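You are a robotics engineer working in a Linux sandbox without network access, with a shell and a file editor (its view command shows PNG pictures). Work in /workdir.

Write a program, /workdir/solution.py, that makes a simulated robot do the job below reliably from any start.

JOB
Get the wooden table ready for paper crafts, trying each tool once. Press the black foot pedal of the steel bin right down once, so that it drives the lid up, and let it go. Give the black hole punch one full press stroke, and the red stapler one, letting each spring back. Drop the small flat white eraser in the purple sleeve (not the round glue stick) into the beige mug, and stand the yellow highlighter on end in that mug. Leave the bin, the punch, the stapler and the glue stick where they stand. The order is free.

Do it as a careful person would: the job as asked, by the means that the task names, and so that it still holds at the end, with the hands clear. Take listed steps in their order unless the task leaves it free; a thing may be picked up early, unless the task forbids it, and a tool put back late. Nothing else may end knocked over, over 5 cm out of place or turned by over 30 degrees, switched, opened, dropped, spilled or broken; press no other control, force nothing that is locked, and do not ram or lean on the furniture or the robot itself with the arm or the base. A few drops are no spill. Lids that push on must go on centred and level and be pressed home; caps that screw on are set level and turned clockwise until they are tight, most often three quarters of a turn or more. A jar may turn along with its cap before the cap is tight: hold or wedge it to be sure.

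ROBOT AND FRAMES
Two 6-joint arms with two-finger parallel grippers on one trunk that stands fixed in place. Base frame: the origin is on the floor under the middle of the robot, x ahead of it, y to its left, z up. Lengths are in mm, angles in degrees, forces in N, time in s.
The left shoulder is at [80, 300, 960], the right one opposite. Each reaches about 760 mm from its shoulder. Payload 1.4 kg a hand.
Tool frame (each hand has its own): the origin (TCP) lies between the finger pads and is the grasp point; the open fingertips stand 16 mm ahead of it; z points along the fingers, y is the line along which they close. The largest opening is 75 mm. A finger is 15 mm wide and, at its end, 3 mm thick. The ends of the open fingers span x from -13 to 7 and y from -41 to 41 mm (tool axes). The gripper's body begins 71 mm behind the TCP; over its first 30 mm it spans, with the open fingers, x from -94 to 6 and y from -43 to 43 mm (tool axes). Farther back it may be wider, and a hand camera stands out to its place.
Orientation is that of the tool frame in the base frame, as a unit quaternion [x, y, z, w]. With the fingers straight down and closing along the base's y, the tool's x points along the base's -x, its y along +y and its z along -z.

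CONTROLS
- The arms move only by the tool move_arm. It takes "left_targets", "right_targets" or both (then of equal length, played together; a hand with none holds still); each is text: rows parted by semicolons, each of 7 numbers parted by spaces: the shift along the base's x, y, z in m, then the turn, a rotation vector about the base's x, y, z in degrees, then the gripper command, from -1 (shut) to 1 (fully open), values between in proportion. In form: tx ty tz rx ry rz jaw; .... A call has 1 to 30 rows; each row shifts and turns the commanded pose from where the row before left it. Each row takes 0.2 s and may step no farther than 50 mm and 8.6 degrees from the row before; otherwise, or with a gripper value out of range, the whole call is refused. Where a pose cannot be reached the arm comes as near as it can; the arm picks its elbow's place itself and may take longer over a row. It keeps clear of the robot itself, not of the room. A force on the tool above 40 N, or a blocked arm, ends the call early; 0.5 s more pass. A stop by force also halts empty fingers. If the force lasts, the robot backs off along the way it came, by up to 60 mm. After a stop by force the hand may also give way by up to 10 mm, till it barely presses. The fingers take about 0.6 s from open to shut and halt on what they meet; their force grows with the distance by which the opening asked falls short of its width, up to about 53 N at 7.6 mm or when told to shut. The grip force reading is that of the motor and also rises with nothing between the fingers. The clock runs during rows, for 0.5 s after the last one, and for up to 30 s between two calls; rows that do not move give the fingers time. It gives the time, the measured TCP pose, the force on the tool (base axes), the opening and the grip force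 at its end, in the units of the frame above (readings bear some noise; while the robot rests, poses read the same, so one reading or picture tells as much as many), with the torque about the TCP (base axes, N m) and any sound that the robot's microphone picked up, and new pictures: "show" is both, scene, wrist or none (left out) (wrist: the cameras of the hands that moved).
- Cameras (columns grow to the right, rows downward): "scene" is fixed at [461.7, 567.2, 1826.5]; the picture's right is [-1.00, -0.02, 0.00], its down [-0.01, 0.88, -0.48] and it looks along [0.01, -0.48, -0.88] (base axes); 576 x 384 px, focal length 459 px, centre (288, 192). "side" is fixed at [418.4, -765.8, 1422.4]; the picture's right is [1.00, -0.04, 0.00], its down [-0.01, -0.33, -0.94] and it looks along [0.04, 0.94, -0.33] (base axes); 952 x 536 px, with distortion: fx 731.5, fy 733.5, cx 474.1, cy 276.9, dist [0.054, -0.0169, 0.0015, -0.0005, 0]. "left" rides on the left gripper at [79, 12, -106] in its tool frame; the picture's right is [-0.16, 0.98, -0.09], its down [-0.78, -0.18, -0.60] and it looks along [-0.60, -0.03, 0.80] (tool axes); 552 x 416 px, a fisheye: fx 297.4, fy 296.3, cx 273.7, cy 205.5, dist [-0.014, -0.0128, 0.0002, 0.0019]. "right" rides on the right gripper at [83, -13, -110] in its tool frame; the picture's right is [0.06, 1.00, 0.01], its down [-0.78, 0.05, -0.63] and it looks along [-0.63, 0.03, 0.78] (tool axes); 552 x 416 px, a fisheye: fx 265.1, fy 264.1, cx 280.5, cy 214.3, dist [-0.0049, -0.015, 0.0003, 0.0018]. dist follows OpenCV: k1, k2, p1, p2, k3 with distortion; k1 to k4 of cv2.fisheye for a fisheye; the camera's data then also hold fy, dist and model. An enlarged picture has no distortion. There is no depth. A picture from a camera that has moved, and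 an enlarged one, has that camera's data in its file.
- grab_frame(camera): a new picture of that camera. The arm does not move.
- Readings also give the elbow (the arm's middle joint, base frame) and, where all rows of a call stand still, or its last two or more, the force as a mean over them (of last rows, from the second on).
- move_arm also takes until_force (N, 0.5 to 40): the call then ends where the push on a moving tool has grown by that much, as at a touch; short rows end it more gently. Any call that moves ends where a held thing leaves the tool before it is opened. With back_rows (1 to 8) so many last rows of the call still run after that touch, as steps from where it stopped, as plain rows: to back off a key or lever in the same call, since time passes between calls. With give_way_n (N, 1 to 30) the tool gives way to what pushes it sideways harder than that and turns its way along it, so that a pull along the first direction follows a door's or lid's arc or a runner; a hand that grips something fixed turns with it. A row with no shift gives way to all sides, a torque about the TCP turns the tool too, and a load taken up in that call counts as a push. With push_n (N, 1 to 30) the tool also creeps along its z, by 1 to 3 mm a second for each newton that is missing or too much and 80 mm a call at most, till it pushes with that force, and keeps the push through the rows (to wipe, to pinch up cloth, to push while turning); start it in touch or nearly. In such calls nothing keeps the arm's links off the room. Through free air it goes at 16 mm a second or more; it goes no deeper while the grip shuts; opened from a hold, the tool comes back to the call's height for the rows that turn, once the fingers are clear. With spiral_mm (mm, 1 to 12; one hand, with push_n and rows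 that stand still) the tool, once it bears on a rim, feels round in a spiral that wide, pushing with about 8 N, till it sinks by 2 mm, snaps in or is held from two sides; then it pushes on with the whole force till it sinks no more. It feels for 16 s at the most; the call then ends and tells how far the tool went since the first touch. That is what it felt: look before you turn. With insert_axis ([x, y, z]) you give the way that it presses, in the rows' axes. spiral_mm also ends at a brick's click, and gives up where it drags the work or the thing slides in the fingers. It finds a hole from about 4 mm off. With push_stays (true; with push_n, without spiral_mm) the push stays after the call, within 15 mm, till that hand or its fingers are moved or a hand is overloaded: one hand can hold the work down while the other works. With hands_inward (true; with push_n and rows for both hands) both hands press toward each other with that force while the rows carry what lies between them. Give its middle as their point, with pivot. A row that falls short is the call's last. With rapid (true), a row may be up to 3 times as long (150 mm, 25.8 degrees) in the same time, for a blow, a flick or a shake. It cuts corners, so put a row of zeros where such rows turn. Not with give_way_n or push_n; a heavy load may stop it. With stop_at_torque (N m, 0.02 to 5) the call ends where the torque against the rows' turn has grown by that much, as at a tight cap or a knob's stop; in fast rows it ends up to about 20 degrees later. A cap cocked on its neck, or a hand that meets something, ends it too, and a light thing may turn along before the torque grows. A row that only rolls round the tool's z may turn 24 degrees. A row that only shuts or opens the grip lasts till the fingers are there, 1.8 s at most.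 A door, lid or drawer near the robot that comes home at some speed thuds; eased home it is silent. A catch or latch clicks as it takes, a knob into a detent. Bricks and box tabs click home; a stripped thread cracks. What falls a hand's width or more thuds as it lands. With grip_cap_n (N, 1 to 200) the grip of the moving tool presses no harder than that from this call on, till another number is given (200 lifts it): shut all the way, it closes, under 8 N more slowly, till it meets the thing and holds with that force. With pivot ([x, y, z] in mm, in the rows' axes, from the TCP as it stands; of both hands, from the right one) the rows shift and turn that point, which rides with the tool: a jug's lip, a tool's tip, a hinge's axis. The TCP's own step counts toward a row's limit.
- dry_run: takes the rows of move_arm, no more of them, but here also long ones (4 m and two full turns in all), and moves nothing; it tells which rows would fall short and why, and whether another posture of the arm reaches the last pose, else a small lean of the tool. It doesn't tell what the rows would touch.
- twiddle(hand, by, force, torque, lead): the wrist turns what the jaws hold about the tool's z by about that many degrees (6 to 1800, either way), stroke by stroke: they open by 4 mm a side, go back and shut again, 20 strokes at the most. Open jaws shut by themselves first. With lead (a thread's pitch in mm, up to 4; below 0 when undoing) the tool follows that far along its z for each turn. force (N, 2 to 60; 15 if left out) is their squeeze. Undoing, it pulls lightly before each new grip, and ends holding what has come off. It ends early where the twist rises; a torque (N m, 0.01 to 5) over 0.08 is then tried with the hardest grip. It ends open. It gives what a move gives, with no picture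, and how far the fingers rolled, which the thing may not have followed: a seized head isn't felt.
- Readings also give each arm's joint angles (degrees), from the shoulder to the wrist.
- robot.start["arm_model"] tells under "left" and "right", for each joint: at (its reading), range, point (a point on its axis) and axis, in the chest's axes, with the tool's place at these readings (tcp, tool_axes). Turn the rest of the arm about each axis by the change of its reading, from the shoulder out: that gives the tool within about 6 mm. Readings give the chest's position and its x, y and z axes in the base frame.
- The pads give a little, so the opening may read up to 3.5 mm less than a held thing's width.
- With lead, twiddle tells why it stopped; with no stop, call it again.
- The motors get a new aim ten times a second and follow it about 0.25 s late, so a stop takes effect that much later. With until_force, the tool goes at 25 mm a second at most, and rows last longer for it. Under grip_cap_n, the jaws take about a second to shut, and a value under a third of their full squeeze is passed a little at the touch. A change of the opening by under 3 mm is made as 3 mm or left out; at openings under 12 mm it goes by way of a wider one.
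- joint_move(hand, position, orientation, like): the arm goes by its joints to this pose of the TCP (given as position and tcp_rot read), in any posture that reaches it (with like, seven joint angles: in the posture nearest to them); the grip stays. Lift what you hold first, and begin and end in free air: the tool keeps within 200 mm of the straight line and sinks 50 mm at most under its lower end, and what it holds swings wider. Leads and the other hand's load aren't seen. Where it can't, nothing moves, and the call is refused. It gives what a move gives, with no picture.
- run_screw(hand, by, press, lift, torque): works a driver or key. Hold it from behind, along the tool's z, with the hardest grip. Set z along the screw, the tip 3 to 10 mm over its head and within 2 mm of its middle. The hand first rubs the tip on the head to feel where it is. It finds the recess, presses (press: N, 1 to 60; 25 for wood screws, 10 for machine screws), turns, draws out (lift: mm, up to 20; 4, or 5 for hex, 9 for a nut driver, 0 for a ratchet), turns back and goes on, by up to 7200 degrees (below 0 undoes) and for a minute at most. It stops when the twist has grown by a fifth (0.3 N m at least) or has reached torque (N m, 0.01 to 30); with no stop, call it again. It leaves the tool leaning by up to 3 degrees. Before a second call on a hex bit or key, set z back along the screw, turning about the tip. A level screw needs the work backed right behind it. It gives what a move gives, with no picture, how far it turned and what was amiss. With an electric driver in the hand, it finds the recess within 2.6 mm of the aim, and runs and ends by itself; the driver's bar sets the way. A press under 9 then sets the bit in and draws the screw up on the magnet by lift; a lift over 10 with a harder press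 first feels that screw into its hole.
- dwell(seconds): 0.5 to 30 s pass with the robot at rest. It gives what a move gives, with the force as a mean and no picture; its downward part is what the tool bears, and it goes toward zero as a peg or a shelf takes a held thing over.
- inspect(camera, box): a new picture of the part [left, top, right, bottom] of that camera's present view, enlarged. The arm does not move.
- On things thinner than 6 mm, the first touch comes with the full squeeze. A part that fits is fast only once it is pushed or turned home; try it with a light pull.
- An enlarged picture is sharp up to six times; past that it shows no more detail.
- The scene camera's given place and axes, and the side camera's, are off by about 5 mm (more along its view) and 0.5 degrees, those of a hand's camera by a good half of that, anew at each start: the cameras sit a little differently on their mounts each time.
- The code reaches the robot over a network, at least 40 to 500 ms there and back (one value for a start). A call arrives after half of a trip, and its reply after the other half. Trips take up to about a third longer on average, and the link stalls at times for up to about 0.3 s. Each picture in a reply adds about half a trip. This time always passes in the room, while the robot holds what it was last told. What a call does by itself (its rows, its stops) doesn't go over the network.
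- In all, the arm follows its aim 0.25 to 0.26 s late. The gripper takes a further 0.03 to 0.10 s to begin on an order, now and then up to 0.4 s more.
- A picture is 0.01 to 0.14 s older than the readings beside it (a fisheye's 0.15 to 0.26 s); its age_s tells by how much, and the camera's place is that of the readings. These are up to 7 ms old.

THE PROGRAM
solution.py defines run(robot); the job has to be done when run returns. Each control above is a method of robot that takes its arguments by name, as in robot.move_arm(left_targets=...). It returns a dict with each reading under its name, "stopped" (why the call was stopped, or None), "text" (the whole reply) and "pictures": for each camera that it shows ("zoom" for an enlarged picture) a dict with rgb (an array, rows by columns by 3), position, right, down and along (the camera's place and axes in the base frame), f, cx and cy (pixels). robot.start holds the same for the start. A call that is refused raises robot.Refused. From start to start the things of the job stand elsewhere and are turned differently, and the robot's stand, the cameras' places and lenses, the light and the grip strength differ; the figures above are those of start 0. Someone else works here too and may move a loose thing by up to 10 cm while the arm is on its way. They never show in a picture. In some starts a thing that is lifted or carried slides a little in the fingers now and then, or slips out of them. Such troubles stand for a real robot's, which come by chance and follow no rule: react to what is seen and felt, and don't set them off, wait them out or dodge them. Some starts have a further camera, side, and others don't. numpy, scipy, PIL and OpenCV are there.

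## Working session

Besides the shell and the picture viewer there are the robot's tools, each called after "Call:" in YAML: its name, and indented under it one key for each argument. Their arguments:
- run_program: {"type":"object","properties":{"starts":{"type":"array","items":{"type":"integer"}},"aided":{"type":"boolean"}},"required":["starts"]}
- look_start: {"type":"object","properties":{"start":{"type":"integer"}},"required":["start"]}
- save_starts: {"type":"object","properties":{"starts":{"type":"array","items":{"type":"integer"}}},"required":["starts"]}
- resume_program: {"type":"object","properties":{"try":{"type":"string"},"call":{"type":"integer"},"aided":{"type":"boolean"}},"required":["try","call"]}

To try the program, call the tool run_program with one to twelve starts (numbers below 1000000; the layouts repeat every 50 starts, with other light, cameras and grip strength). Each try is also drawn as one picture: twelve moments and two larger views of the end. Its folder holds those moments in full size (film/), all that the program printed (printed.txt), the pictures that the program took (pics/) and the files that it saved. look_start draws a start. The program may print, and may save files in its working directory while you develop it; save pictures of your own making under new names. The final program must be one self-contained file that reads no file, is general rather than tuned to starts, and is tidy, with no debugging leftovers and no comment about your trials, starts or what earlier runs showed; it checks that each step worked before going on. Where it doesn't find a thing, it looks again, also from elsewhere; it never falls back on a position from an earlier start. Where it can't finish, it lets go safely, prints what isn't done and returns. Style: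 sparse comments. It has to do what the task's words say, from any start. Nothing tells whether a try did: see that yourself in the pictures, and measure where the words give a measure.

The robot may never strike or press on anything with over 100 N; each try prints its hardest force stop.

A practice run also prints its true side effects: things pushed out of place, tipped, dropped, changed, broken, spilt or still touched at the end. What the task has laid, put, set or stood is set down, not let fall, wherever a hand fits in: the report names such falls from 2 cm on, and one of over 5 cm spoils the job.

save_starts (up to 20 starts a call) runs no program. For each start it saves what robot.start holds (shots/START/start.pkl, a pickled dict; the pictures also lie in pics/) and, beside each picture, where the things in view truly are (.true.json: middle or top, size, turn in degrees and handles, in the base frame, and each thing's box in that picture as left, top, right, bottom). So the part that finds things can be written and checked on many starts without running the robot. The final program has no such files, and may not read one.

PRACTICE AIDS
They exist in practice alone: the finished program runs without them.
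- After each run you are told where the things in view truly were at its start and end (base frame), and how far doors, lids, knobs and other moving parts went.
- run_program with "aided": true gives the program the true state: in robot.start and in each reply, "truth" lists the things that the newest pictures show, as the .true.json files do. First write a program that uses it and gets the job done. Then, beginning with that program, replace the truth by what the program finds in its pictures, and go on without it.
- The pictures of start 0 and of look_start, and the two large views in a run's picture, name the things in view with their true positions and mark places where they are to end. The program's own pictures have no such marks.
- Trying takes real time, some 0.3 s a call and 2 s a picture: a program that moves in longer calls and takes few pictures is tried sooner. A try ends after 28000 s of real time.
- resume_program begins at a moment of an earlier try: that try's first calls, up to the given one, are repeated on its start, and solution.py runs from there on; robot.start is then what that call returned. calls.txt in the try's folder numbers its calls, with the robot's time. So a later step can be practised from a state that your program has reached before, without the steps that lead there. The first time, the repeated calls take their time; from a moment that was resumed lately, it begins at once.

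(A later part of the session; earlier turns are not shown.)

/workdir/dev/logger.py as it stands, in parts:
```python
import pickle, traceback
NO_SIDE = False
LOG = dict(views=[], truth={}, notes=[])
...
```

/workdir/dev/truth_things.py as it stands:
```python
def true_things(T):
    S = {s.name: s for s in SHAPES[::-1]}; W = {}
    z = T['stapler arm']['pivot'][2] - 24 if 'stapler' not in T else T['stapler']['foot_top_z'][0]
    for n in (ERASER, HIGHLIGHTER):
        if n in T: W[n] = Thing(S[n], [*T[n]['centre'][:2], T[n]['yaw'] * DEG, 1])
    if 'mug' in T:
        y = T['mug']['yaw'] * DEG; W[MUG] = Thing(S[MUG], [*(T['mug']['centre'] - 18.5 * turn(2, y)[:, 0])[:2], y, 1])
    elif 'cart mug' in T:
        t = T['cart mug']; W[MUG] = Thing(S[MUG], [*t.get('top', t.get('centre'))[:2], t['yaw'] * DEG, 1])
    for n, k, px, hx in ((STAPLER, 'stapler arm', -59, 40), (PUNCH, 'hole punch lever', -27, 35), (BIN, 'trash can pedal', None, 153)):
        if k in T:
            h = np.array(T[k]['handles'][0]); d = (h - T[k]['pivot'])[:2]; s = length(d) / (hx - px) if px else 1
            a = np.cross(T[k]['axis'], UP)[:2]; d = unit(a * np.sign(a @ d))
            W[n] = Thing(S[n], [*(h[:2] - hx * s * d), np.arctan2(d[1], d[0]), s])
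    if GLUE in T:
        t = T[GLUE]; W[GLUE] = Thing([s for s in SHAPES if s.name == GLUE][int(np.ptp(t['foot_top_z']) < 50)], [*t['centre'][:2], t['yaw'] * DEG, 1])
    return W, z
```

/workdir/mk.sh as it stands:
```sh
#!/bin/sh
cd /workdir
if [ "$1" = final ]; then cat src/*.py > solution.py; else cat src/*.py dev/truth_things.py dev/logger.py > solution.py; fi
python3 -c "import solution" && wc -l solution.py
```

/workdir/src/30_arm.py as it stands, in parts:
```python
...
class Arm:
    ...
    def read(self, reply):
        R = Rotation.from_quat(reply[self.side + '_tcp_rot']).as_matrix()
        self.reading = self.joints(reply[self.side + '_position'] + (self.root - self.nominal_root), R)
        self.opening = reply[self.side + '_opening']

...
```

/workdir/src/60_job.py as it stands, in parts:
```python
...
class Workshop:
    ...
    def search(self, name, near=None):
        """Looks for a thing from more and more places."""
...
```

Call:
run_program:
  starts: [230,236]
  aided: true

```text
start 230: the program ran to its end; ended at 88 s after 41 calls; force stops 0; side effects: none; picture: runs/029_start230/film.png
truly, at the start (base frame, mm): trash can pedal middle [704.0, -402.0, 944.0], turned to -0.0 degrees (shut 0.0, open 6.0); hole punch lever middle [759.0, 15.0, 960.0], turned to -0.0 degrees (shut 0.0, open 16.0); stapler arm middle [609.0, -68.0, 949.0], turned to -0.0 degrees (shut 0.0, open 9.0); eraser middle [545.0, 50.0, 911.0], turned 116.0 degrees; cart mug top [716.0, 183.0, 910.0], turned 54.0 degrees; highlighter middle [529.0, 308.0, 914.0], turned -29.0 degrees; stapler middle [610.0, -67.0, 922.0], turned -127.0 degrees; mug middle [726.0, 198.0, 955.0], turned 54.0 degrees; trash can middle [813.0, -299.0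, 1078.0], turned -47.0 degrees
truly, at the end (base frame, mm): trash can pedal middle [704.0, -402.0, 944.0], turned to -0.0 degrees (shut 0.0, open 6.0); hole punch lever middle [759.0, 16.0, 960.0], turned to -0.0 degrees (shut 0.0, open 16.0); stapler arm middle [609.0, -68.0, 949.0], turned to -0.0 degrees (shut 0.0, open 9.0); eraser middle [545.0, 50.0, 911.0], turned 116.0 degrees; cart mug top [716.0, 183.0, 910.0], turned 54.0 degrees; highlighter middle [529.0, 308.0, 914.0], turned -29.0 degrees; stapler middle [610.0, -67.0, 922.0], turned -127.0 degrees
truly, parts that move: trash can pedal turns from 0 (shut) to 6 (open) degrees: -0 at the start, -0 to -0 on the way, -0 at the end; hole punch lever turns from 0 (shut) to 16 (open) degrees: -0 at the start, -0 to 13.8 on the way, -0 at the end; stapler arm turns from 0 (shut) to 9 (open) degrees: -0 at the start, -0 to -0 on the way, -0 at the end; trash can lid turns from 0 (shut) to 94 (open) degrees: -0 at the start, -0 to -0 on the way, -0 at the end
the left arm stopped in row 8 (left hand): the arm was blocked (hand on something outside); the commanded pose is now the measured one
the hole punch went down by only 8 mm

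start 236: the program ran to its end; ended at 89 s after 50 calls; force stops 0; side effects: none; picture: runs/029_start236/film.png
truly, at the start (base frame, mm): trash can pedal middle [571.0, -283.0, 943.0], turned to -0.0 degrees (shut 0.0, open 6.0); hole punch lever middle [772.0, 26.0, 960.0], turned to -0.0 degrees (shut 0.0, open 16.0); stapler arm middle [629.0, -42.0, 944.0], turned to -0.0 degrees (shut 0.0, open 9.0); eraser middle [549.0, 67.0, 910.0], turned 86.0 degrees; cart mug top [695.0, 164.0, 909.0], turned -133.0 degrees; highlighter middle [586.0, 254.0, 913.0], turned 111.0 degrees; mug middle [683.0, 150.0, 954.0], turned -133.0 degrees; stapler middle [630.0, -41.0, 920.0], turned -149.0 degrees; trash can middle [721.0, -275.0, 1077.0], turned -87.0 degrees
truly, at the end (base frame, mm): trash can pedal middle [571.0, -283.0, 943.0], turned to -0.0 degrees (shut 0.0, open 6.0); hole punch lever middle [773.0, 26.0, 960.0], turned to -0.0 degrees (shut 0.0, open 16.0); stapler arm middle [629.0, -42.0, 944.0], turned to -0.0 degrees (shut 0.0, open 9.0); eraser middle [549.0, 67.0, 910.0], turned 86.0 degrees; cart mug top [695.0, 164.0, 909.0], turned -133.0 degrees; highlighter middle [586.0, 254.0, 913.0], turned 111.0 degrees; stapler middle [630.0, -41.0, 920.0], turned -149.0 degrees; trash can middle [721.0, -275.0, 1077.0], turned -87.0 degrees; mug middle [683.0, 150.0, 954.0], turned -133.0 degrees
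truly, parts that move: trash can pedal turns from 0 (shut) to 6 (open) degrees: -0 at the start, -0 to -0 on the way, -0 at the end; hole punch lever turns from 0 (shut) to 16 (open) degrees: -0 at the start, -0 to 16 on the way, -0 at the end; stapler arm turns from 0 (shut) to 9 (open) degrees: -0 at the start, -0 to -0 on the way, -0 at the end; trash can lid turns from 0 (shut) to 94 (open) degrees: -0 at the start, -0 to -0 on the way, -0 at the end
```

```bash
cd /workdir && for r in 230 236; do grep -A16 "plan hole" runs/029_start$r/notes.txt | cut -c1-150; tail -9 runs/029_start$r/calls.txt | tr '\n' ';'; echo; done; sed -n 50,60p runs/028_start230/calls.txt | tr '\n' ';'; python3 - <<'E'
import glob,re
# punch outcomes in all runs: force at which it was full
import numpy as np
o=[]
for f in sorted(glob.glob('/workdir/runs/02[0-8]_start*/notes.txt')):
    cur=None;rows=[]
    for l in open(f):
        if '] plan ' in l:
            m=re.search(r'plan (.*) (left|right) cost (\d+) tilt (\d+)',l);cur=m[1][:3];rows=[];t=m[4]
        m=re.search(r'at \[(.*?)\].*\] (-?[\d.]+) .*F=\[(.+?)\]',l)
        if m: rows.append((float(m[2]),[float(x) for x in m[3].split()]))
        if '] depths' in l and rows and cur=='hol':
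            ff=[r[1] for r in rows if r[0]>=15.7]
            o.append((ff[0][-1] if ff else 99,rows[-1][1][-1],len(ff[0]) if ff else 2,f[14:-10],t))
print(len(o),np.histogram([x[0] for x in o],[0,12,14,17,19,22,30,100]))
print([x for x in o if x[2]==2])
E
```

```text
[26|9] plan hole punch left cost 111 tilt 60 bank -57 None True [ -20.    64.2   36.9   18.9   -3.2 -103.2]
[27|9]    at [-0.8  0.6 24.8] rot 1 lag 1 aimz -11 open 0.0 [5.2, -0.6, 0.2] -0.0  F=[] 
[28|9]    at [-0.8  2.8  3.4] rot 1 lag 1 aimz -6 open 0.0 [9.5, -3.0, 2.1] -0.0  F=[] 
[29|9]    at [-0.7 -0.1  3.7] rot 2 lag 2 aimz -6 open 0.0 [16.4, -5.2, 1.6] -0.0  F=[] 
[31|10]    at [-0.5  0.7  2.2] rot 2 lag 2 aimz -12 open 0.0 [-1.0, 1.0, 0.3] -0.0  F=[] 
[32|10]    at [ 0.5 -2.2  0.8] rot 1 lag 7 aimz -46 open 0.0 [-9.8, 4.7, 1.9] -0.0  F=[3.5] 
[33|10]    at [ 2.5 -1.9 -3.5] rot 1 lag 12 aimz -76 open 0.0 [0.7, 1.0, 5.9] 2.8  F=[6.] 
[34|10]    at [ 4.6 -2.4 -9.7] rot 1 lag 17 aimz -106 open 0.0 [-0.3, 0.8, 8.5] 6.5  F=[8.5] 
[35|10]    at [  5.9  -2.9 -14.8] rot 1 lag 23 aimz -136 open 0.0 [1.7, 0.9, 11.0] 9.1  F=[11.] 
[36|10]    at [  7.2  -3.4 -19.1] rot 1 lag 29 aimz -165 open 0.0 [-4.4, 2.9, 12.1] 11.0  F=[13.5] 
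[37|10]    at [  8.5  -3.7 -23.8] rot 1 lag 34 aimz -190 open 0.0 [-4.1, 2.1, 14.7] 13.8  F=[16.] 
[39|10]    at [ 7.6 -4.8 37.4] rot 1 lag 8 aimz 32 open 0.0 [-11.5, 4.0, -0.9] -0.0  F=[16.6 27.5] 
[40|10]    at [ 8.6 -2.8  7. ] rot 1 lag 8 aimz 42 open 0.0 [14.2, -5.5, 1.5] -0.0  F=[] 
[40|10] TROUBLE the left arm stopped in row 8 (left hand): the arm was blocked (hand on something outside); the commanded pose is now the measured one
[40|10] TROUBLE the hole punch went down by only 8 mm
33 70.9 s move_arm;34 72.7 s move_arm;35 74.4 s move_arm;36 76.1 s move_arm;37 77.8 s move_arm;38 80.2 s move_arm;39 82.3 s move_arm;40 83.6 s move_arm;41 87.5 s move_arm;
[33|12] plan hole punch left cost 135 tilt 70 bank 45 None True [-26.8  64.4  35.6  10.6  16.3  42.6]
[34|12]    at [ 3.2  2.7 21.4] rot 1 lag 1 aimz -7 open 0.0 [-13.3, 7.0, -2.1] -0.0  F=[] 
[35|12]    at [-2.2  0.7  3. ] rot 1 lag 1 aimz -2 open 0.0 [0.7, -0.7, 0.1] -0.0  F=[] 
[36|12]    at [-1.8  0.6  3.1] rot 1 lag 1 aimz -2 open 0.0 [9.8, -5.6, 1.0] -0.0  F=[] 
[37|12]    at [-0.7  0.1  3.3] rot 1 lag 1 aimz -3 open 0.0 [8.8, -4.4, 0.9] -0.0  F=[] 
[40|14]    at [-0.5  0.4  2.7] rot 2 lag 2 aimz -8 open 0.0 [7.8, -4.1, 1.9] -0.0  F=[] 
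[41|14]    at [3.3 0.2 1.9] rot 1 lag 7 aimz -45 open 0.0 [2.9, -1.9, 3.9] 0.2  F=[3.5] 
[42|14]    at [ 5.4  1.3 -3.1] rot 2 lag 11 aimz -73 open 0.0 [5.8, -3.6, 7.0] 3.5  F=[6.] 
[43|14]    at [  4.4   1.3 -10. ] rot 2 lag 16 aimz -102 open 0.0 [4.5, -2.7, 9.5] 7.8  F=[8.5] 
[44|14]    at [  8.    1.9 -17.4] rot 2 lag 22 aimz -129 open 0.0 [-0.3, 0.0, 10.7] 11.7  F=[11.] 
[45|14]    at [  9.5   1.3 -23.3] rot 1 lag 27 aimz -156 open 0.0 [3.5, -2.0, 12.6] 15.6  F=[13.5] 
[46|14]    at [ 10.8   1.1 -28.4] rot 1 lag 32 aimz -181 open 0.0 [2.8, -1.3, 15.6] 16.0  F=[16.] 
[47|14]    at [ 10.5   0.6 -29.6] rot 1 lag 36 aimz -197 open 0.0 [0.0, 0.4, 16.7] 16.0  F=[17.4 22.8] 
[47|14] depths hole punch  [-3.6 -1.   3.4  8.2 11.4 13.9 13.4]
[48|14]    at [ 10.5   0.6 -29.6] rot 1 lag 36 aimz -197 open 0.0 [0.1, 0.0, 17.1] 16.0  F=[] 
[49|14]    at [ 25.2 -18.3  33.8] rot 1 lag 1 aimz 8 open 0.0 [14.1, -7.4, 2.0] -0.0  F=[] 
42 70.7 s move_arm;43 72.1 s move_arm;44 73.5 s move_arm;45 74.9 s move_arm;46 76.2 s move_arm;47 79.2 s move_arm;48 80.8 s dwell;49 85.7 s move_arm;50 89.1 s move_arm;
50 103.0 s grab_frame;51 104.7 s move_arm;52 106.4 s move_arm;53 108.1 s move_arm;54 109.8 s move_arm;55 111.6 s move_arm;56 113.3 s move_arm;57 114.8 s move_arm;58 118.1 s move_arm;59 120.0 s dwell;60 125.2 s move_arm;84 (array([ 0, 29, 39, 13,  0,  1,  2]), array([  0,  12,  14,  17,  19,  22,  30, 100]))
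[(99, 6.0, 2, '023_start63', '40'), (23.6, 23.6, 2, '026_start184', '61'), (99, 21.7, 2, '028_start230', '60')]
```

```bash
cd /workdir && n=0; m=0; for d in runs/02[2-8]_*; do if ls $d/pics | grep -q side; then n=$((n+1)); else m=$((m+1)); echo $d; fi; done; echo $n $m; sed -i 's/^NO_SIDE = False/NO_SIDE = True/' dev/logger.py && ./mk.sh
```

```text
74 0
1573 solution.py
```

Call:
run_program:
  starts: [251,252,254,256,261,262,266,269,272,274,277,283]
  aided: true

```text
start 251: the program ran to its end; ended at 265 s after 150 calls; force stops 0; side effects: none; picture: runs/030_start251/film.png
truly, at the start (base frame, mm): trash can pedal middle [714.0, -323.0, 949.0], turned to -0.0 degrees (shut 0.0, open 6.0); hole punch lever middle [757.0, 21.0, 967.0], turned to -0.0 degrees (shut 0.0, open 16.0); stapler arm middle [617.0, -59.0, 951.0], turned to -0.0 degrees (shut 0.0, open 9.0); eraser middle [549.0, 62.0, 916.0], turned -104.0 degrees; cart mug top [693.0, 140.0, 915.0], turned 71.0 degrees; highlighter middle [594.0, 293.0, 918.0], turned -141.0 degrees; stapler middle [616.0, -58.0, 926.0], turned -64.0 degrees; mug middle [699.0, 157.0, 960.0], turned 71.0 degrees
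truly, at the end (base frame, mm): trash can pedal middle [714.0, -323.0, 949.0], turned to -0.0 degrees (shut 0.0, open 6.0); hole punch lever middle [757.0, 21.0, 967.0], turned to -0.0 degrees (shut 0.0, open 16.0); stapler arm middle [617.0, -59.0, 951.0], turned to -0.0 degrees (shut 0.0, open 9.0); eraser middle [693.0, 129.0, 926.0], turned -21.0 degrees; cart mug top [693.0, 140.0, 915.0], turned 71.0 degrees; highlighter middle [707.0, 147.0, 976.0], turned 10.0 degrees; stapler middle [616.0, -58.0, 926.0], turned -64.0 degrees; mug middle [699.0, 157.0, 960.0], turned 71.0 degrees
truly, parts that move: trash can pedal turns from 0 (shut) to 6 (open) degrees: -0 at the start, -0 to 6.5 on the way, -0 at the end; hole punch lever turns from 0 (shut) to 16 (open) degrees: -0 at the start, -0 to 16 on the way, -0 at the end; stapler arm turns from 0 (shut) to 9 (open) degrees: -0 at the start, -0 to 9 on the way, -0 at the end; trash can lid turns from 0 (shut) to 94 (open) degrees: -0 at the start, -0 to 30.6 on the way, -0 at the end
Done.

start 252: the program ran to its end; ended at 241 s after 146 calls; force stops 0; side effects: none; picture: runs/030_start252/film.png
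truly, at the start (base frame, mm): trash can pedal middle [552.0, -68.0, 933.0], turned to -0.0 degrees (shut 0.0, open 6.0); hole punch lever middle [646.0, 112.0, 951.0], turned to -0.0 degrees (shut 0.0, open 16.0); stapler arm middle [498.0, 34.0, 935.0], turned to -0.0 degrees (shut 0.0, open 9.0); eraser middle [437.0, 174.0, 899.0], turned 145.0 degrees; cart mug top [532.0, 236.0, 899.0], turned 24.0 degrees; highlighter middle [501.0, 410.0, 902.0], turned 166.0 degrees; mug middle [549.0, 243.0, 944.0], turned 24.0 degrees; stapler middle [497.0, 35.0, 910.0], turned -75.0 degrees; trash can middle [665.0, -166.0, 1066.0], turned -131.0 degrees; hole punch middle [654.0, 105.0, 913.0], turned -129.0 degrees
truly, at the end (base frame, mm): trash can pedal middle [552.0, -68.0, 933.0], turned to -0.0 degrees (shut 0.0, open 6.0); hole punch lever middle [646.0, 112.0, 951.0], turned to -0.0 degrees (shut 0.0, open 16.0); stapler arm middle [498.0, 34.0, 935.0], turned to -0.0 degrees (shut 0.0, open 9.0); eraser middle [529.0, 236.0, 904.0], turned 166.0 degrees; cart mug top [532.0, 236.0, 899.0], turned 24.0 degrees; highlighter middle [540.0, 264.0, 968.0], turned 74.0 degrees; mug middle [549.0, 243.0, 944.0], turned 24.0 degrees; stapler middle [497.0, 35.0, 910.0], turned -75.0 degrees; trash can middle [665.0, -166.0, 1066.0], turned -131.0 degrees; hole punch middle [654.0, 105.0, 913.0], turned -129.0 degrees
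truly, parts that move: trash can pedal turns from 0 (shut) to 6 (open) degrees: -0 at the start, -0 to 6.5 on the way, -0 at the end; hole punch lever turns from 0 (shut) to 16 (open) degrees: -0 at the start, -0 to 16 on the way, -0 at the end; stapler arm turns from 0 (shut) to 9 (open) degrees: -0 at the start, -0 to 9 on the way, -0 at the end; trash can lid turns from 0 (shut) to 94 (open) degrees: -0 at the start, -0 to 31.9 on the way, -0 at the end
Done.

start 254: the program ran to its end; ended at 294 s after 174 calls; force stops 0; side effects: none; picture: runs/030_start254/film.png
truly, at the start (base frame, mm): trash can pedal middle [555.0, -235.0, 944.0], turned to -0.0 degrees (shut 0.0, open 6.0); hole punch lever middle [611.0, -107.0, 961.0], turned to -0.0 degrees (shut 0.0, open 16.0); stapler arm middle [444.0, -184.0, 947.0], turned to -0.0 degrees (shut 0.0, open 9.0); eraser middle [396.0, 43.0, 911.0], turned -131.0 degrees; cart mug top [503.0, 38.0, 910.0], turned -50.0 degrees; highlighter middle [592.0, 143.0, 913.0], turned -23.0 degrees; stapler middle [444.0, -183.0, 921.0], turned -111.0 degrees; mug middle [515.0, 24.0, 955.0], turned -50.0 degrees; trash can middle [666.0, -335.0, 1077.0], turned -132.0 degrees; hole punch middle [620.0, -102.0, 923.0], turned -62.0 degrees
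truly, at the end (base frame, mm): trash can pedal middle [555.0, -235.0, 944.0], turned to -0.0 degrees (shut 0.0, open 6.0); hole punch lever middle [612.0, -107.0, 961.0], turned to -0.0 degrees (shut 0.0, open 16.0); stapler arm middle [444.0, -184.0, 947.0], turned to -0.0 degrees (shut 0.0, open 9.0); eraser middle [504.0, 28.0, 916.0], turned -35.0 degrees; cart mug top [503.0, 38.0, 910.0], turned -50.0 degrees; highlighter middle [513.0, 55.0, 971.0], turned 58.0 degrees; stapler middle [444.0, -183.0, 921.0], turned -111.0 degrees; mug middle [515.0, 24.0, 955.0], turned -50.0 degrees; trash can middle [666.0, -335.0, 1077.0], turned -132.0 degrees; hole punch middle [621.0, -102.0, 923.0], turned -62.0 degrees; trash can lid middle [665.0, -334.0, 1268.0], turned to -0.0 degrees (shut 0.0, open 94.0)
truly, parts that move: trash can pedal turns from 0 (shut) to 6 (open) degrees: -0 at the start, -0 to 6.5 on the way, -0 at the end; hole punch lever turns from 0 (shut) to 16 (open) degrees: -0 at the start, -0 to 16 on the way, -0 at the end; stapler arm turns from 0 (shut) to 9 (open) degrees: -0 at the start, -0 to 9 on the way, -0 at the end; trash can lid turns from 0 (shut) to 94 (open) degrees: -0 at the start, -0 to 32 on the way, -0 at the end
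the left arm stopped in row 5 (left hand): the held thing left the tool; the commanded pose is now the measured one
Done.

start 256: the program ran to its end; ended at 277 s after 174 calls; force stops 0; side effects: none; picture: runs/030_start256/film.png
truly, at the start (base frame, mm): trash can pedal middle [662.0, -318.0, 932.0], turned to -0.0 degrees (shut 0.0, open 6.0); hole punch lever middle [724.0, 61.0, 950.0], turned to -0.0 degrees (shut 0.0, open 16.0); stapler arm middle [573.0, -10.0, 933.0], turned to -0.0 degrees (shut 0.0, open 9.0); eraser middle [534.0, 152.0, 898.0], turned 156.0 degrees; highlighter middle [550.0, 285.0, 901.0], turned 62.0 degrees; mug middle [655.0, 196.0, 943.0], turned -4.0 degrees; stapler middle [572.0, -9.0, 908.0], turned -52.0 degrees; trash can middle [771.0, -215.0, 1065.0], turned -47.0 degrees; hole punch middle [729.0, 70.0, 911.0], turned -30.0 degrees
truly, at the end (base frame, mm): trash can pedal middle [662.0, -318.0, 932.0], turned to -0.0 degrees (shut 0.0, open 6.0); hole punch lever middle [724.0, 61.0, 950.0], turned to -0.0 degrees (shut 0.0, open 16.0); stapler arm middle [573.0, -10.0, 933.0], turned to -0.0 degrees (shut 0.0, open 9.0); eraser middle [642.0, 196.0, 903.0], turned 147.0 degrees; cart mug top [636.0, 197.0, 898.0], turned -4.0 degrees; highlighter middle [649.0, 216.0, 959.0], turned 11.0 degrees; mug middle [655.0, 196.0, 943.0], turned -4.0 degrees; stapler middle [572.0, -9.0, 908.0], turned -52.0 degrees
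truly, parts that move: trash can pedal turns from 0 (shut) to 6 (open) degrees: -0 at the start, -0 to 6.5 on the way, -0 at the end; hole punch lever turns from 0 (shut) to 16 (open) degrees: -0 at the start, -0 to 16 on the way, -0 at the end; stapler arm turns from 0 (shut) to 9 (open) degrees: -0 at the start, -0 to 9 on the way, -0 at the end; trash can lid turns from 0 (shut) to 94 (open) degrees: -0 at the start, -0 to 20.1 on the way, -0 at the end
Done.

start 261: the program ran to its end; ended at 493 s after 229 calls; force stops 0; side effects: none; picture: runs/030_start261/film.png
truly, at the start (base frame, mm): trash can pedal middle [663.0, 21.0, 938.0], turned to -0.0 degrees (shut 0.0, open 6.0); hole punch lever middle [695.0, 108.0, 955.0], turned to -0.0 degrees (shut 0.0, open 16.0); stapler arm middle [546.0, 48.0, 937.0], turned to -0.0 degrees (shut 0.0, open 9.0); eraser middle [488.0, 182.0, 904.0], turned -55.0 degrees; highlighter middle [562.0, 407.0, 907.0], turned -122.0 degrees; mug middle [608.0, 267.0, 949.0], turned 38.0 degrees; stapler middle [545.0, 50.0, 913.0], turned -71.0 degrees; trash can middle [752.0, -100.0, 1071.0], turned -144.0 degrees; hole punch middle [700.0, 116.0, 917.0], turned -31.0 degrees
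truly, at the end (base frame, mm): trash can pedal middle [663.0, 21.0, 938.0], turned to -0.0 degrees (shut 0.0, open 6.0); hole punch lever middle [695.0, 108.0, 955.0], turned to -0.0 degrees (shut 0.0, open 16.0); stapler arm middle [546.0, 48.0, 937.0], turned to -0.0 degrees (shut 0.0, open 9.0); eraser middle [599.0, 263.0, 909.0], turned 20.0 degrees; cart mug top [593.0, 256.0, 904.0], turned 38.0 degrees; highlighter middle [604.0, 244.0, 965.0], turned -41.0 degrees; mug middle [608.0, 267.0, 949.0], turned 38.0 degrees; stapler middle [545.0, 50.0, 913.0], turned -71.0 degrees
truly, parts that move: trash can pedal turns from 0 (shut) to 6 (open) degrees: -0 at the start, -0 to 6.5 on the way, -0 at the end; hole punch lever turns from 0 (shut) to 16 (open) degrees: -0 at the start, -0 to 16 on the way, -0 at the end; stapler arm turns from 0 (shut) to 9 (open) degrees: -0 at the start, -0 to 9 on the way, -0 at the end; trash can lid turns from 0 (shut) to 94 (open) degrees: -0 at the start, -0 to 11.8 on the way, -0 at the end
Done.

start 262: the program ran to its end; ended at 198 s after 142 calls; force stops 0; side effects: none; picture: runs/030_start262/film.png
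truly, at the start (base frame, mm): trash can pedal middle [618.0, 372.0, 945.0], turned to -0.0 degrees (shut 0.0, open 6.0); hole punch lever middle [423.0, 691.0, 962.0], turned to -0.0 degrees (shut 0.0, open 16.0); stapler arm middle [366.0, 529.0, 946.0], turned to -0.0 degrees (shut 0.0, open 9.0); eraser middle [260.0, 600.0, 911.0], turned -85.0 degrees; highlighter middle [48.0, 852.0, 914.0], turned 14.0 degrees; stapler middle [364.0, 530.0, 921.0], turned -13.0 degrees; trash can middle [603.0, 522.0, 1078.0], turned 6.0 degrees; hole punch middle [433.0, 693.0, 924.0], turned -79.0 degrees
truly, at the end (base frame, mm): trash can pedal middle [618.0, 372.0, 945.0], turned to -0.0 degrees (shut 0.0, open 6.0); hole punch lever middle [423.0, 691.0, 962.0], turned to -0.0 degrees (shut 0.0, open 16.0); stapler arm middle [366.0, 529.0, 946.0], turned to -0.0 degrees (shut 0.0, open 9.0); eraser middle [258.0, 822.0, 916.0], turned -109.0 degrees; cart mug top [251.0, 813.0, 911.0], turned 162.0 degrees; highlighter middle [234.0, 818.0, 972.0], turned 126.0 degrees; stapler middle [364.0, 530.0, 921.0], turned -13.0 degrees; trash can middle [603.0, 522.0, 1078.0], turned 6.0 degrees; hole punch middle [433.0, 693.0, 924.0], turned -79.0 degrees; trash can lid middle [603.0, 521.0, 1269.0], turned to -0.0 degrees (shut 0.0, open 94.0)
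truly, parts that move: trash can pedal turns from 0 (shut) to 6 (open) degrees: -0 at the start, -0 to 6.5 on the way, -0 at the end; hole punch lever turns from 0 (shut) to 16 (open) degrees: -0 at the start, -0 to 16 on the way, -0 at the end; stapler arm turns from 0 (shut) to 9 (open) degrees: -0 at the start, -0 to 9 on the way, -0 at the end; trash can lid turns from 0 (shut) to 94 (open) degrees: -0 at the start, -0 to 17.3 on the way, -0 at the end
Done.

start 266: the program ran to its end; ended at 288 s after 160 calls; force stops 0; side effects: none; picture: runs/030_start266/film.png
truly, at the start (base frame, mm): trash can pedal middle [649.0, -38.0, 939.0], turned to -0.0 degrees (shut 0.0, open 6.0); hole punch lever middle [680.0, 160.0, 954.0], turned to -0.0 degrees (shut 0.0, open 16.0); stapler arm middle [532.0, 73.0, 942.0], turned to -0.0 degrees (shut 0.0, open 9.0); eraser middle [472.0, 252.0, 906.0], turned 156.0 degrees; cart mug top [568.0, 275.0, 905.0], turned 64.0 degrees; highlighter middle [449.0, 422.0, 909.0], turned 21.0 degrees; mug middle [576.0, 291.0, 950.0], turned 64.0 degrees; stapler middle [531.0, 75.0, 917.0], turned -53.0 degrees; hole punch middle [688.0, 165.0, 918.0], turned -59.0 degrees
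truly, at the end (base frame, mm): trash can pedal middle [649.0, -38.0, 939.0], turned to -0.0 degrees (shut 0.0, open 6.0); hole punch lever middle [680.0, 160.0, 954.0], turned to -0.0 degrees (shut 0.0, open 16.0); stapler arm middle [532.0, 73.0, 942.0], turned to -0.0 degrees (shut 0.0, open 9.0); eraser middle [577.0, 272.0, 911.0], turned 156.0 degrees; cart mug top [568.0, 275.0, 905.0], turned 64.0 degrees; highlighter middle [583.0, 292.0, 966.0], turned 27.0 degrees; mug middle [576.0, 291.0, 950.0], turned 64.0 degrees; stapler middle [531.0, 75.0, 917.0], turned -53.0 degrees; hole punch middle [688.0, 165.0, 918.0], turned -59.0 degrees
truly, parts that move: trash can pedal turns from 0 (shut) to 6 (open) degrees: -0 at the start, -0 to 6.5 on the way, -0 at the end; hole punch lever turns from 0 (shut) to 16 (open) degrees: -0 at the start, -0 to 16 on the way, -0 at the end; stapler arm turns from 0 (shut) to 9 (open) degrees: -0 at the start, -0 to 9 on the way, -0 at the end; trash can lid turns from 0 (shut) to 94 (open) degrees: -0 at the start, -0 to 11.1 on the way, -0 at the end
Done.

start 269: the program ran to its end; ended at 248 s after 146 calls; force stops 0; side effects: none; picture: runs/030_start269/film.png
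truly, at the start (base frame, mm): trash can pedal middle [556.0, -254.0, 938.0], turned to -0.0 degrees (shut 0.0, open 6.0); hole punch lever middle [684.0, 31.0, 957.0], turned to -0.0 degrees (shut 0.0, open 16.0); stapler arm middle [520.0, -38.0, 941.0], turned to -0.0 degrees (shut 0.0, open 9.0); eraser middle [481.0, 111.0, 905.0], turned 6.0 degrees; cart mug top [642.0, 227.0, 904.0], turned 54.0 degrees; highlighter middle [580.0, 350.0, 908.0], turned 64.0 degrees; stapler middle [521.0, -37.0, 916.0], turned -127.0 degrees; mug middle [653.0, 242.0, 949.0], turned 54.0 degrees; trash can middle [692.0, -191.0, 1072.0], turned -65.0 degrees
truly, at the end (base frame, mm): trash can pedal middle [556.0, -254.0, 938.0], turned to -0.0 degrees (shut 0.0, open 6.0); hole punch lever middle [684.0, 31.0, 957.0], turned to -0.0 degrees (shut 0.0, open 16.0); stapler arm middle [520.0, -38.0, 941.0], turned to -0.0 degrees (shut 0.0, open 9.0); eraser middle [649.0, 223.0, 910.0], turned -3.0 degrees; cart mug top [642.0, 227.0, 904.0], turned 54.0 degrees; highlighter middle [639.0, 248.0, 965.0], turned -12.0 degrees; stapler middle [521.0, -37.0, 916.0], turned -128.0 degrees; mug middle [653.0, 242.0, 949.0], turned 54.0 degrees; trash can middle [692.0, -191.0, 1072.0], turned -65.0 degrees
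truly, parts that move: trash can pedal turns from 0 (shut) to 6 (open) degrees: -0 at the start, -0 to 6.5 on the way, -0 at the end; hole punch lever turns from 0 (shut) to 16 (open) degrees: -0 at the start, -0 to 16 on the way, -0 at the end; stapler arm turns from 0 (shut) to 9 (open) degrees: -0 at the start, -0 to 9 on the way, -0 at the end; trash can lid turns from 0 (shut) to 94 (open) degrees: -0 at the start, -0 to 20.9 on the way, -0 at the end
Done.

start 272: the program ran to its end; ended at 254 s after 164 calls; force stops 0; side effects: none; picture: runs/030_start272/film.png
truly, at the start (base frame, mm): trash can pedal middle [551.0, -278.0, 933.0], turned to -0.0 degrees (shut 0.0, open 6.0); hole punch lever middle [737.0, -51.0, 950.0], turned to -0.0 degrees (shut 0.0, open 16.0); stapler arm middle [588.0, -80.0, 938.0], turned to -0.0 degrees (shut 0.0, open 9.0); eraser middle [548.0, 45.0, 900.0], turned 129.0 degrees; cart mug top [618.0, 180.0, 899.0], turned -4.0 degrees; highlighter middle [718.0, 308.0, 903.0], turned -16.0 degrees; mug middle [636.0, 178.0, 944.0], turned -4.0 degrees; stapler middle [589.0, -79.0, 911.0], turned -147.0 degrees; trash can middle [692.0, -330.0, 1066.0], turned -110.0 degrees; hole punch middle [746.0, -47.0, 912.0], turned -71.0 degrees
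truly, at the end (base frame, mm): trash can pedal middle [551.0, -278.0, 933.0], turned to -0.0 degrees (shut 0.0, open 6.0); hole punch lever middle [737.0, -50.0, 950.0], turned to -0.0 degrees (shut 0.0, open 16.0); stapler arm middle [588.0, -80.0, 938.0], turned to -0.0 degrees (shut 0.0, open 9.0); eraser middle [617.0, 178.0, 905.0], turned 168.0 degrees; cart mug top [618.0, 180.0, 899.0], turned -4.0 degrees; highlighter middle [627.0, 200.0, 960.0], turned 28.0 degrees; mug middle [636.0, 178.0, 944.0], turned -4.0 degrees; stapler middle [589.0, -79.0, 911.0], turned -147.0 degrees; trash can middle [692.0, -330.0, 1066.0], turned -110.0 degrees
truly, parts that move: trash can pedal turns from 0 (shut) to 6 (open) degrees: -0 at the start, -0 to 6.5 on the way, -0 at the end; hole punch lever turns from 0 (shut) to 16 (open) degrees: -0 at the start, -0 to 16 on the way, -0 at the end; stapler arm turns from 0 (shut) to 9 (open) degrees: -0 at the start, -0 to 9 on the way, -0 at the end; trash can lid turns from 0 (shut) to 94 (open) degrees: -0 at the start, -0 to 28.7 on the way, -0 at the end
Done.

start 274: the program ran to its end; ended at 255 s after 148 calls; force stops 0; side effects: none; picture: runs/030_start274/film.png
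truly, at the start (base frame, mm): trash can pedal middle [520.0, -301.0, 933.0], turned to -0.0 degrees (shut 0.0, open 6.0); hole punch lever middle [661.0, 54.0, 951.0], turned to -0.0 degrees (shut 0.0, open 16.0); stapler arm middle [490.0, -28.0, 937.0], turned to -0.0 degrees (shut 0.0, open 9.0); eraser middle [442.0, 98.0, 899.0], turned -78.0 degrees; cart mug top [547.0, 188.0, 899.0], turned 83.0 degrees; highlighter middle [479.0, 368.0, 902.0], turned 68.0 degrees; mug middle [550.0, 206.0, 944.0], turned 83.0 degrees; stapler middle [490.0, -26.0, 911.0], turned -103.0 degrees; trash can middle [663.0, -255.0, 1066.0], turned -72.0 degrees; hole punch middle [671.0, 54.0, 912.0], turned -92.0 degrees
truly, at the end (base frame, mm): trash can pedal middle [520.0, -301.0, 933.0], turned to -0.0 degrees (shut 0.0, open 6.0); hole punch lever middle [661.0, 54.0, 951.0], turned to -0.0 degrees (shut 0.0, open 16.0); stapler arm middle [490.0, -28.0, 937.0], turned to -0.0 degrees (shut 0.0, open 9.0); eraser middle [553.0, 183.0, 904.0], turned 4.0 degrees; cart mug top [547.0, 188.0, 899.0], turned 83.0 degrees; highlighter middle [552.0, 216.0, 967.0], turned -68.0 degrees; mug middle [550.0, 206.0, 944.0], turned 83.0 degrees; stapler middle [490.0, -26.0, 911.0], turned -103.0 degrees; trash can middle [663.0, -255.0, 1066.0], turned -72.0 degrees; trash can lid middle [662.0, -256.0, 1257.0], turned to -0.0 degrees (shut 0.0, open 94.0)
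truly, parts that move: trash can pedal turns from 0 (shut) to 6 (open) degrees: -0 at the start, -0 to 6.5 on the way, -0 at the end; hole punch lever turns from 0 (shut) to 16 (open) degrees: -0 at the start, -0 to 16 on the way, -0 at the end; stapler arm turns from 0 (shut) to 9 (open) degrees: -0 at the start, -0 to 9 on the way, -0 at the end; trash can lid turns from 0 (shut) to 94 (open) degrees: -0 at the start, -0 to 19 on the way, -0 at the end
Done.

start 277: the program ran to its end; ended at 215 s after 134 calls; force stops 0; side effects: none; picture: runs/030_start277/film.png
truly, at the start (base frame, mm): trash can pedal middle [557.0, -317.0, 941.0], turned to -0.0 degrees (shut 0.0, open 6.0); hole punch lever middle [639.0, -42.0, 958.0], turned to -0.0 degrees (shut 0.0, open 16.0); stapler arm middle [492.0, -106.0, 944.0], turned to -0.0 degrees (shut 0.0, open 9.0); eraser middle [416.0, 12.0, 908.0], turned 88.0 degrees; cart mug top [515.0, 92.0, 907.0], turned 25.0 degrees; highlighter middle [410.0, 164.0, 910.0], turned -98.0 degrees; stapler middle [492.0, -105.0, 918.0], turned -90.0 degrees; mug middle [531.0, 99.0, 952.0], turned 25.0 degrees; trash can middle [703.0, -352.0, 1074.0], turned -104.0 degrees; hole punch middle [648.0, -38.0, 920.0], turned -68.0 degrees
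truly, at the end (base frame, mm): trash can pedal middle [557.0, -317.0, 941.0], turned to -0.0 degrees (shut 0.0, open 6.0); hole punch lever middle [639.0, -42.0, 958.0], turned to -0.0 degrees (shut 0.0, open 16.0); stapler arm middle [492.0, -106.0, 944.0], turned to -0.0 degrees (shut 0.0, open 9.0); eraser middle [518.0, 95.0, 913.0], turned -177.0 degrees; cart mug top [515.0, 92.0, 907.0], turned 25.0 degrees; highlighter middle [530.0, 74.0, 968.0], turned -49.0 degrees; stapler middle [492.0, -105.0, 918.0], turned -90.0 degrees; mug middle [531.0, 99.0, 952.0], turned 25.0 degrees; trash can middle [703.0, -352.0, 1074.0], turned -104.0 degrees
truly, parts that move: trash can pedal turns from 0 (shut) to 6 (open) degrees: -0 at the start, -0 to 6.5 on the way, -0 at the end; hole punch lever turns from 0 (shut) to 16 (open) degrees: -0 at the start, -0 to 16 on the way, -0 at the end; stapler arm turns from 0 (shut) to 9 (open) degrees: -0 at the start, -0 to 9 on the way, -0 at the end; trash can lid turns from 0 (shut) to 94 (open) degrees: -0 at the start, -0 to 19.9 on the way, -0 at the end
Done.

start 283: the program ran to its end; ended at 328 s after 157 calls; force stops 0; side effects: none; picture: runs/030_start283/film.png
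truly, at the start (base frame, mm): trash can pedal middle [569.0, -222.0, 939.0], turned to -0.0 degrees (shut 0.0, open 6.0); hole punch lever middle [638.0, -1.0, 954.0], turned to -0.0 degrees (shut 0.0, open 16.0); stapler arm middle [495.0, -68.0, 939.0], turned to -0.0 degrees (shut 0.0, open 9.0); eraser middle [435.0, 66.0, 906.0], turned -87.0 degrees; cart mug top [542.0, 220.0, 905.0], turned 43.0 degrees; highlighter middle [489.0, 351.0, 909.0], turned -30.0 degrees; stapler middle [495.0, -67.0, 915.0], turned -97.0 degrees; mug middle [555.0, 233.0, 950.0], turned 43.0 degrees; trash can middle [677.0, -327.0, 1073.0], turned -134.0 degrees; hole punch middle [647.0, 3.0, 918.0], turned -67.0 degrees
truly, at the end (base frame, mm): trash can pedal middle [569.0, -222.0, 939.0], turned to -0.0 degrees (shut 0.0, open 6.0); hole punch lever middle [638.0, -1.0, 954.0], turned to -0.0 degrees (shut 0.0, open 16.0); stapler arm middle [495.0, -68.0, 939.0], turned to -0.0 degrees (shut 0.0, open 9.0); eraser middle [542.0, 219.0, 911.0], turned -10.0 degrees; cart mug top [542.0, 220.0, 905.0], turned 43.0 degrees; highlighter middle [545.0, 239.0, 966.0], turned 27.0 degrees; mug middle [555.0, 233.0, 950.0], turned 43.0 degrees; stapler middle [495.0, -67.0, 915.0], turned -97.0 degrees; trash can middle [677.0, -327.0, 1073.0], turned -134.0 degrees; trash can lid middle [676.0, -326.0, 1263.0], turned to -0.0 degrees (shut 0.0, open 94.0)
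truly, parts that move: trash can pedal turns from 0 (shut) to 6 (open) degrees: -0 at the start, -0 to 6.5 on the way, -0 at the end; hole punch lever turns from 0 (shut) to 16 (open) degrees: -0 at the start, -0 to 16 on the way, -0 at the end; stapler arm turns from 0 (shut) to 9 (open) degrees: -0 at the start, -0 to 9 on the way, -0 at the end; trash can lid turns from 0 (shut) to 94 (open) degrees: -0 at the start, -0 to 23.5 on the way, -0 at the end
Done.
```

```bash
cd /workdir && sed -i 's/^NO_SIDE = True/NO_SIDE = False/' dev/logger.py; python3 dev/sum.py runs/030_* | sed -E 's/ (bin|hol|sta):[^)]*\)//g' | cut -c1-800; grep -h "lid" runs/030_start261/notes.txt | head -3; grep -A14 "plan bin" runs/030_start266/notes.txt | cut -c1-130; grep -n "dwell" runs/030_start266/calls.txt | sed -n 6,8p; ls runs/030_start26[16]/film
```

```text
030_start251 era:l96t25 mug:l62t60 {[109|24] shows eraser False} {[110|25] shows eraser False}  [ 1.1 -9.9 340. ] true [ 0. -10.5 339. ]  hig:l45t21 mug:l9t71 mug:l15t68 mug:l15t70 upright | Done. [149
030_start252 era:l55t31 mug:l40t25  [ -4.3 -0.2 170. ] true [ -3.1 0.5 166. ]  hig:l87t30 mug:l31t64 mug:l31t61 upright | Done. [145
030_start254 era:l53t5 mug:l46t35  [ 0.1 -10.1 320. ] true [ 0.9 -10.2 325. ]  hig:l89t20 {[115|26] LAY} {[125|28] find highlighter False } {[125|28] find highlighter False } hig:l31t30 {[142|33] TROUBLE the left arm stopped in row 5 (left hand): the held thing } hig:l31t30 mug:l18t61 upright | Done. [173
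030_start256 {[87|17] find eraser False } {[91|19] in place eraser False } era:l153t41 {[107|22] LAY} era:l57t21 mug:l51t45  [ 6.6 -2.1 150. ] true [ 6.5 -0.3 146. ]  hig:l42t20 mug:l33t67 mug:l36t69 upright | Done. [173
030_start261 {[21|6] find bin False } {[26|8] find bin False } {[30|9] find bin False } {[33|10] find bin False } {[37|12] find bin False } {[41|13] find bin False } {[45|14] find bin False } {[77|21] find hole punch False } {[81|23] in place hole punch False } {[124|31] find eraser False } {[128|33] find bin False } {[128|33] in place eraser False } {[132|35] find bin False } era:l174t18 {[140|36] LAY} {[154|40] find bin False } era:l55t20 mug:l51t40  [ 5.7 8.3 20. ] true [ 5.6 7.4 20. ]  hig:l92t21 {[187|48] LAY} {[202|52] find bin False } hig:l23t20 mug:l14t73 mug:l15t70 upright | Done. [228
030_start262 era:l50t10 mug:l47t40  [ 7.9 10.4 250. ] true [ 6.4 9.7 251. ]  hig:l48t31 mug:l18t62 mug:l21t54 upright | Done. [141
030_start266 {[85|17] find eraser False } {[89|19] in place eraser False } era:l57t21 mug:l51t45  [ 9.9 -4.3 160. ] true [ 9.1 -2.4 156. ]  hig:l92t10 {[123|30] LAY} hig:l37t20 mug:l29t73 upright | Done. [159
030_start269 {[21|6] find bin False } era:l62t20 mug:l57t50  [-13. -3.9 180. ] true [ 6.9 -4. 357. ]  hig:l64t25 mug:l33t73 mug:l33t70 upright | Done. [145
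030_start272 era:l62t30 mug:l54t45  [ -1.2 -4.1 170. ] true [ -0.5 -1.3 168. ]  hig:l125t40 {[121|26] LAY} hig:l46t31 mug:l23t62 upright | Done. [163
030_start274 {[86|17] in place eraser False } era:l57t10 mug:l44t30  [ 3.6 -4.2 0. ] true [ 5.3 -5.6 4. ]  hig:l29t21 mug:l18t73 mug:l17t70 upright | Done. [147
030_start277 era:l55t21 mug:l47t30  [ 2.9 3.4 190. ] true [ 3.8 3.8 183. ]  hig:l29t20 mug:l21t73 upright | Done. [133
030_start283 {[21|6] find bin False } {[25|8] find bin False } {[28|9] find bin False } {[31|10] find bin False } era:l52t20 mug:l45t25  [ 0. 0. 350.] true [ 0.5 -1.4 350. ]  hig:l61t30 mug:l31t64 mug:l36t57 upright | Done. [156
[26|8] plan bin right cost 70 tilt 46 bank -18 None True [ 27.4  53.2  41.6  41.  -13.2 -11.7]
[27|8]    at [ 1.9  0.3 18.2] rot 0 lag 0 aimz -4 open 0.0 [-12.9, -6.9, -2.7] -0.0 -0.0 F=[] 
[28|8]    at [ 0.2 -0.3  7.2] rot 0 lag 0 aimz -3 open 0.0 [-12.4, -7.0, -3.4] -0.0 -0.0 F=[] 
[30|9]    at [-3.4 -5.9  1.6] rot 2 lag 2 aimz -8 open 0.0 [6.6, 3.7, 3.7] 0.0 -0.0 F=[] 
[31|9]    at [0.7 0.1 1. ] rot 0 lag 6 aimz -28 open 0.0 [7.1, 3.9, 6.2] 0.0 -0.0 F=[3.5] 
[32|9]    at [ 2.7  2.9 -0.6] rot 1 lag 9 aimz -46 open 0.0 [-4.6, -1.0, 4.3] 0.0 -0.0 F=[6.] 
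[33|9]    at [ 3.2  2.8 -1.4] rot 1 lag 12 aimz -66 open 0.0 [2.7, 2.1, 9.4] 0.0 -0.0 F=[8.5] 
[34|9]    at [ 3.3  3.  -3.1] rot 1 lag 16 aimz -82 open 0.0 [-7.8, -3.8, 8.1] 0.0 -0.0 F=[11.] 
[35|9]    at [ 2.7  1.7 -4.4] rot 0 lag 20 aimz -99 open 0.0 [4.7, 2.3, 13.6] 0.1 0.6 F=[13.5] 
[36|9]    at [ 4.3  4.3 -9.7] rot 1 lag 23 aimz -110 open 0.0 [3.0, 1.3, 14.1] 1.1 11.1 F=[16.] 
[37|9]    at [  4.6   4.5 -25. ] rot 2 lag 27 aimz -115 open 0.0 [1.0, 1.0, 14.4] 4.4 11.1 F=[18.5] 
[38|9]    at [  6.9   4.5 -37.7] rot 2 lag 31 aimz -130 open 0.0 [3.6, 2.5, 19.3] 6.5 11.1 F=[21.] 
[39|9]    at [  7.1   5.3 -42.4] rot 1 lag 35 aimz -148 open 0.0 [-2.8, -1.6, 21.4] 6.5 11.1 F=[23.5] 
[40|9]    at [  7.3   5.4 -43.2] rot 0 lag 36 aimz -150 open 0.0 [-0.2, 0.3, 23.6] 6.5 11.1 F=[23.2 27.3] 
[40|9] depths bin  [-1.7 -1.6 -2.6 -2.5 -2.9  1.1 15.5 26.4 28.7 29.3]
24:24 52.8 s dwell
41:41 73.1 s dwell
45:45 86.2 s dwell
runs/030_start261/film:
00_0s.png
01_20s.png
02_52s.png
03_93s.png
04_162s.png
05_206s.png
06_238s.png
07_285s.png
08_354s.png
09_408s.png
10_448s.png
11_493s.png

runs/030_start266/film:
00_0s.png
01_15s.png
02_49s.png
03_65s.png
04_87s.png
05_103s.png
06_127s.png
07_157s.png
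08_189s.png
09_213s.png
10_265s.png
11_288s.png
```

```bash
cd /workdir && grep -v " at \[" runs/030_start261/notes.txt | head -32 | cut -c1-170; echo; head -14 runs/030_start283/notes.txt | cut -c1-150; python3 - <<'E'
import glob,re
for d in sorted(glob.glob('runs/0[23][05-8]_*')):
    L=open(d+'/notes.txt').read()
    m=re.search(r'\[(\d+)\|\d+\] depths bin',L)
    if not m: continue
    C=[float(l.split()[1]) for l in open(d+'/calls.txt')]
    t=C[int(m[1])-1]
    for f in glob.glob(d+'/film/*'):
        s=int(re.search(r'_(\d+)s\.png',f)[1])
        if t-1<=s<=t+1.5: print(f)
E
```

```text
[21|6] find stapler [549.4  56.1   1.9   0.9] err(4,6,-5,1)
[21|6] find highlighter [564.1 411.    4.2   1. ] err(2,4,-3,0)
[21|6] find eraser [490.3 185.    5.3   1. ] err(2,3,-3,0)
[21|6] find mug [595.1 258.    0.7   1. ] err(2,2,-3,-0)
[21|6] find hole punch [697.3 117.6   4.2   1. ] err(-3,2,-1,-0)
[21|6] find bin False 
[26|8] find bin False 
[30|9] find bin False 
[33|10] find bin False 
[37|12] find bin False 
[41|13] find bin False 
[45|14] find bin False 
[49|15] find bin [752.5 -98.7   2.2   1. ] err(1,2,-1,1)
[49|15] find glue stick [808.7 311.5   1.    0.9] 
[49|15] find napkin holder False 
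[53|16] find napkin holder False 
[57|18] in place bin True {'sta': 2, 'hig': 0, 'era': 0, 'mug': 0, 'hol': 1, 'bin': 1, 'glu': 1} err(1,1,-1,1)
[57|18] plan bin left cost 98 tilt 50 bank -33 None True [-23.3  52.6  48.3  29.1  -2.8 -42.7]
[71|19] depths bin  [-3.5 -4.2 -5.4 -5.1 -5.5 -1.7 14.8 22.8 23.2]
[77|21] find hole punch False 
[81|23] find hole punch [699.5 117.5   4.2   1. ] err(-1,2,-1,-0)
[81|23] in place hole punch False {'sta': 3, 'hig': 1, 'era': 2, 'mug': 1, 'bin': 1, 'glu': 0, 'hol': 2} err(-1,2,-1,-0)
[85|25] in place hole punch True {'sta': 2, 'hig': 0, 'era': 1, 'mug': 0, 'bin': 1, 'glu': 0, 'hol': 0} err(-1,2,-1,-0)
[85|25] plan hole punch left cost 74 tilt 46 bank 46 None True [-26.6  55.6  39.1  41.6  15.6  69.2]
[97|26] depths hole punch  [-1.2  3.4  6.9  9.1 12.9 12.4 13.7]
[103|28] in place stapler True {'sta': 2, 'hig': 0, 'era': 0, 'mug': 1, 'bin': 1, 'glu': 1, 'hol': 2} err(0,2,-1,-0)
[103|28] plan stapler left cost 44 tilt 30 bank 0 None True [-25.   41.7  52.4  55.9  -0.    0. ]
[118|29] depths stapler  [-0.5 -0.2  0.8  3.9  6.9  8.7 11.1 12.4 12.2 16.7 16.4]
[121|29]       truth eraser [488.0, 182.0, 904.0] -> [546.0, 164.0, 904.0] -54.0 0
[122|29]       truth eraser [546.0, 164.0, 904.0] -> [567.0, 158.0, 904.0] -53.0 0
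[124|31] find eraser False 
[128|33] find eraser [568.  160.6   5.4   1. ] err(1,3,-1,1)

[21|6] find stapler [504.7 -63.    1.4   1. ] err(10,4,0,0)
[21|6] find highlighter [492.3 354.4   5.8   1. ] err(3,3,-1,0)
[21|6] find eraser [439.5  66.3   4.8   1. ] err(5,0,-1,0)
[21|6] find mug [546.2 221.5   0.8   1. ] err(5,1,-1,1)
[21|6] find hole punch [650.5   4.2   3.5   1. ] err(3,1,0,-0)
[21|6] find bin False 
[25|8] find bin False 
[28|9] find bin False 
[31|10] find bin False 
[36|12] find bin [ 681.8 -327.1    2.4    1. ] err(5,-0,0,0)
[36|12] find glue stick [786.7 198.6   1.6   1. ] 
[36|12] find napkin holder [846.7  23.    4.2   1. ] 
[40|14] in place bin True {'sta': 2, 'hig': 2, 'era': 2, 'mug': 2, 'hol': 1, 'bin': 2, 'glu': 1, 'nap': 1} err(3,3,-1,1)
[40|14] plan bin right cost 45 tilt 27 bank -24 None True [ 17.1  45.   51.   60.4 -13.1 -37.9]Traceback (most recent call last):
  File "<stdin>", line 3, in <module>
FileNotFoundError: [Errno 2] No such file or directory: 'runs/020_start66/notes.txt'
```

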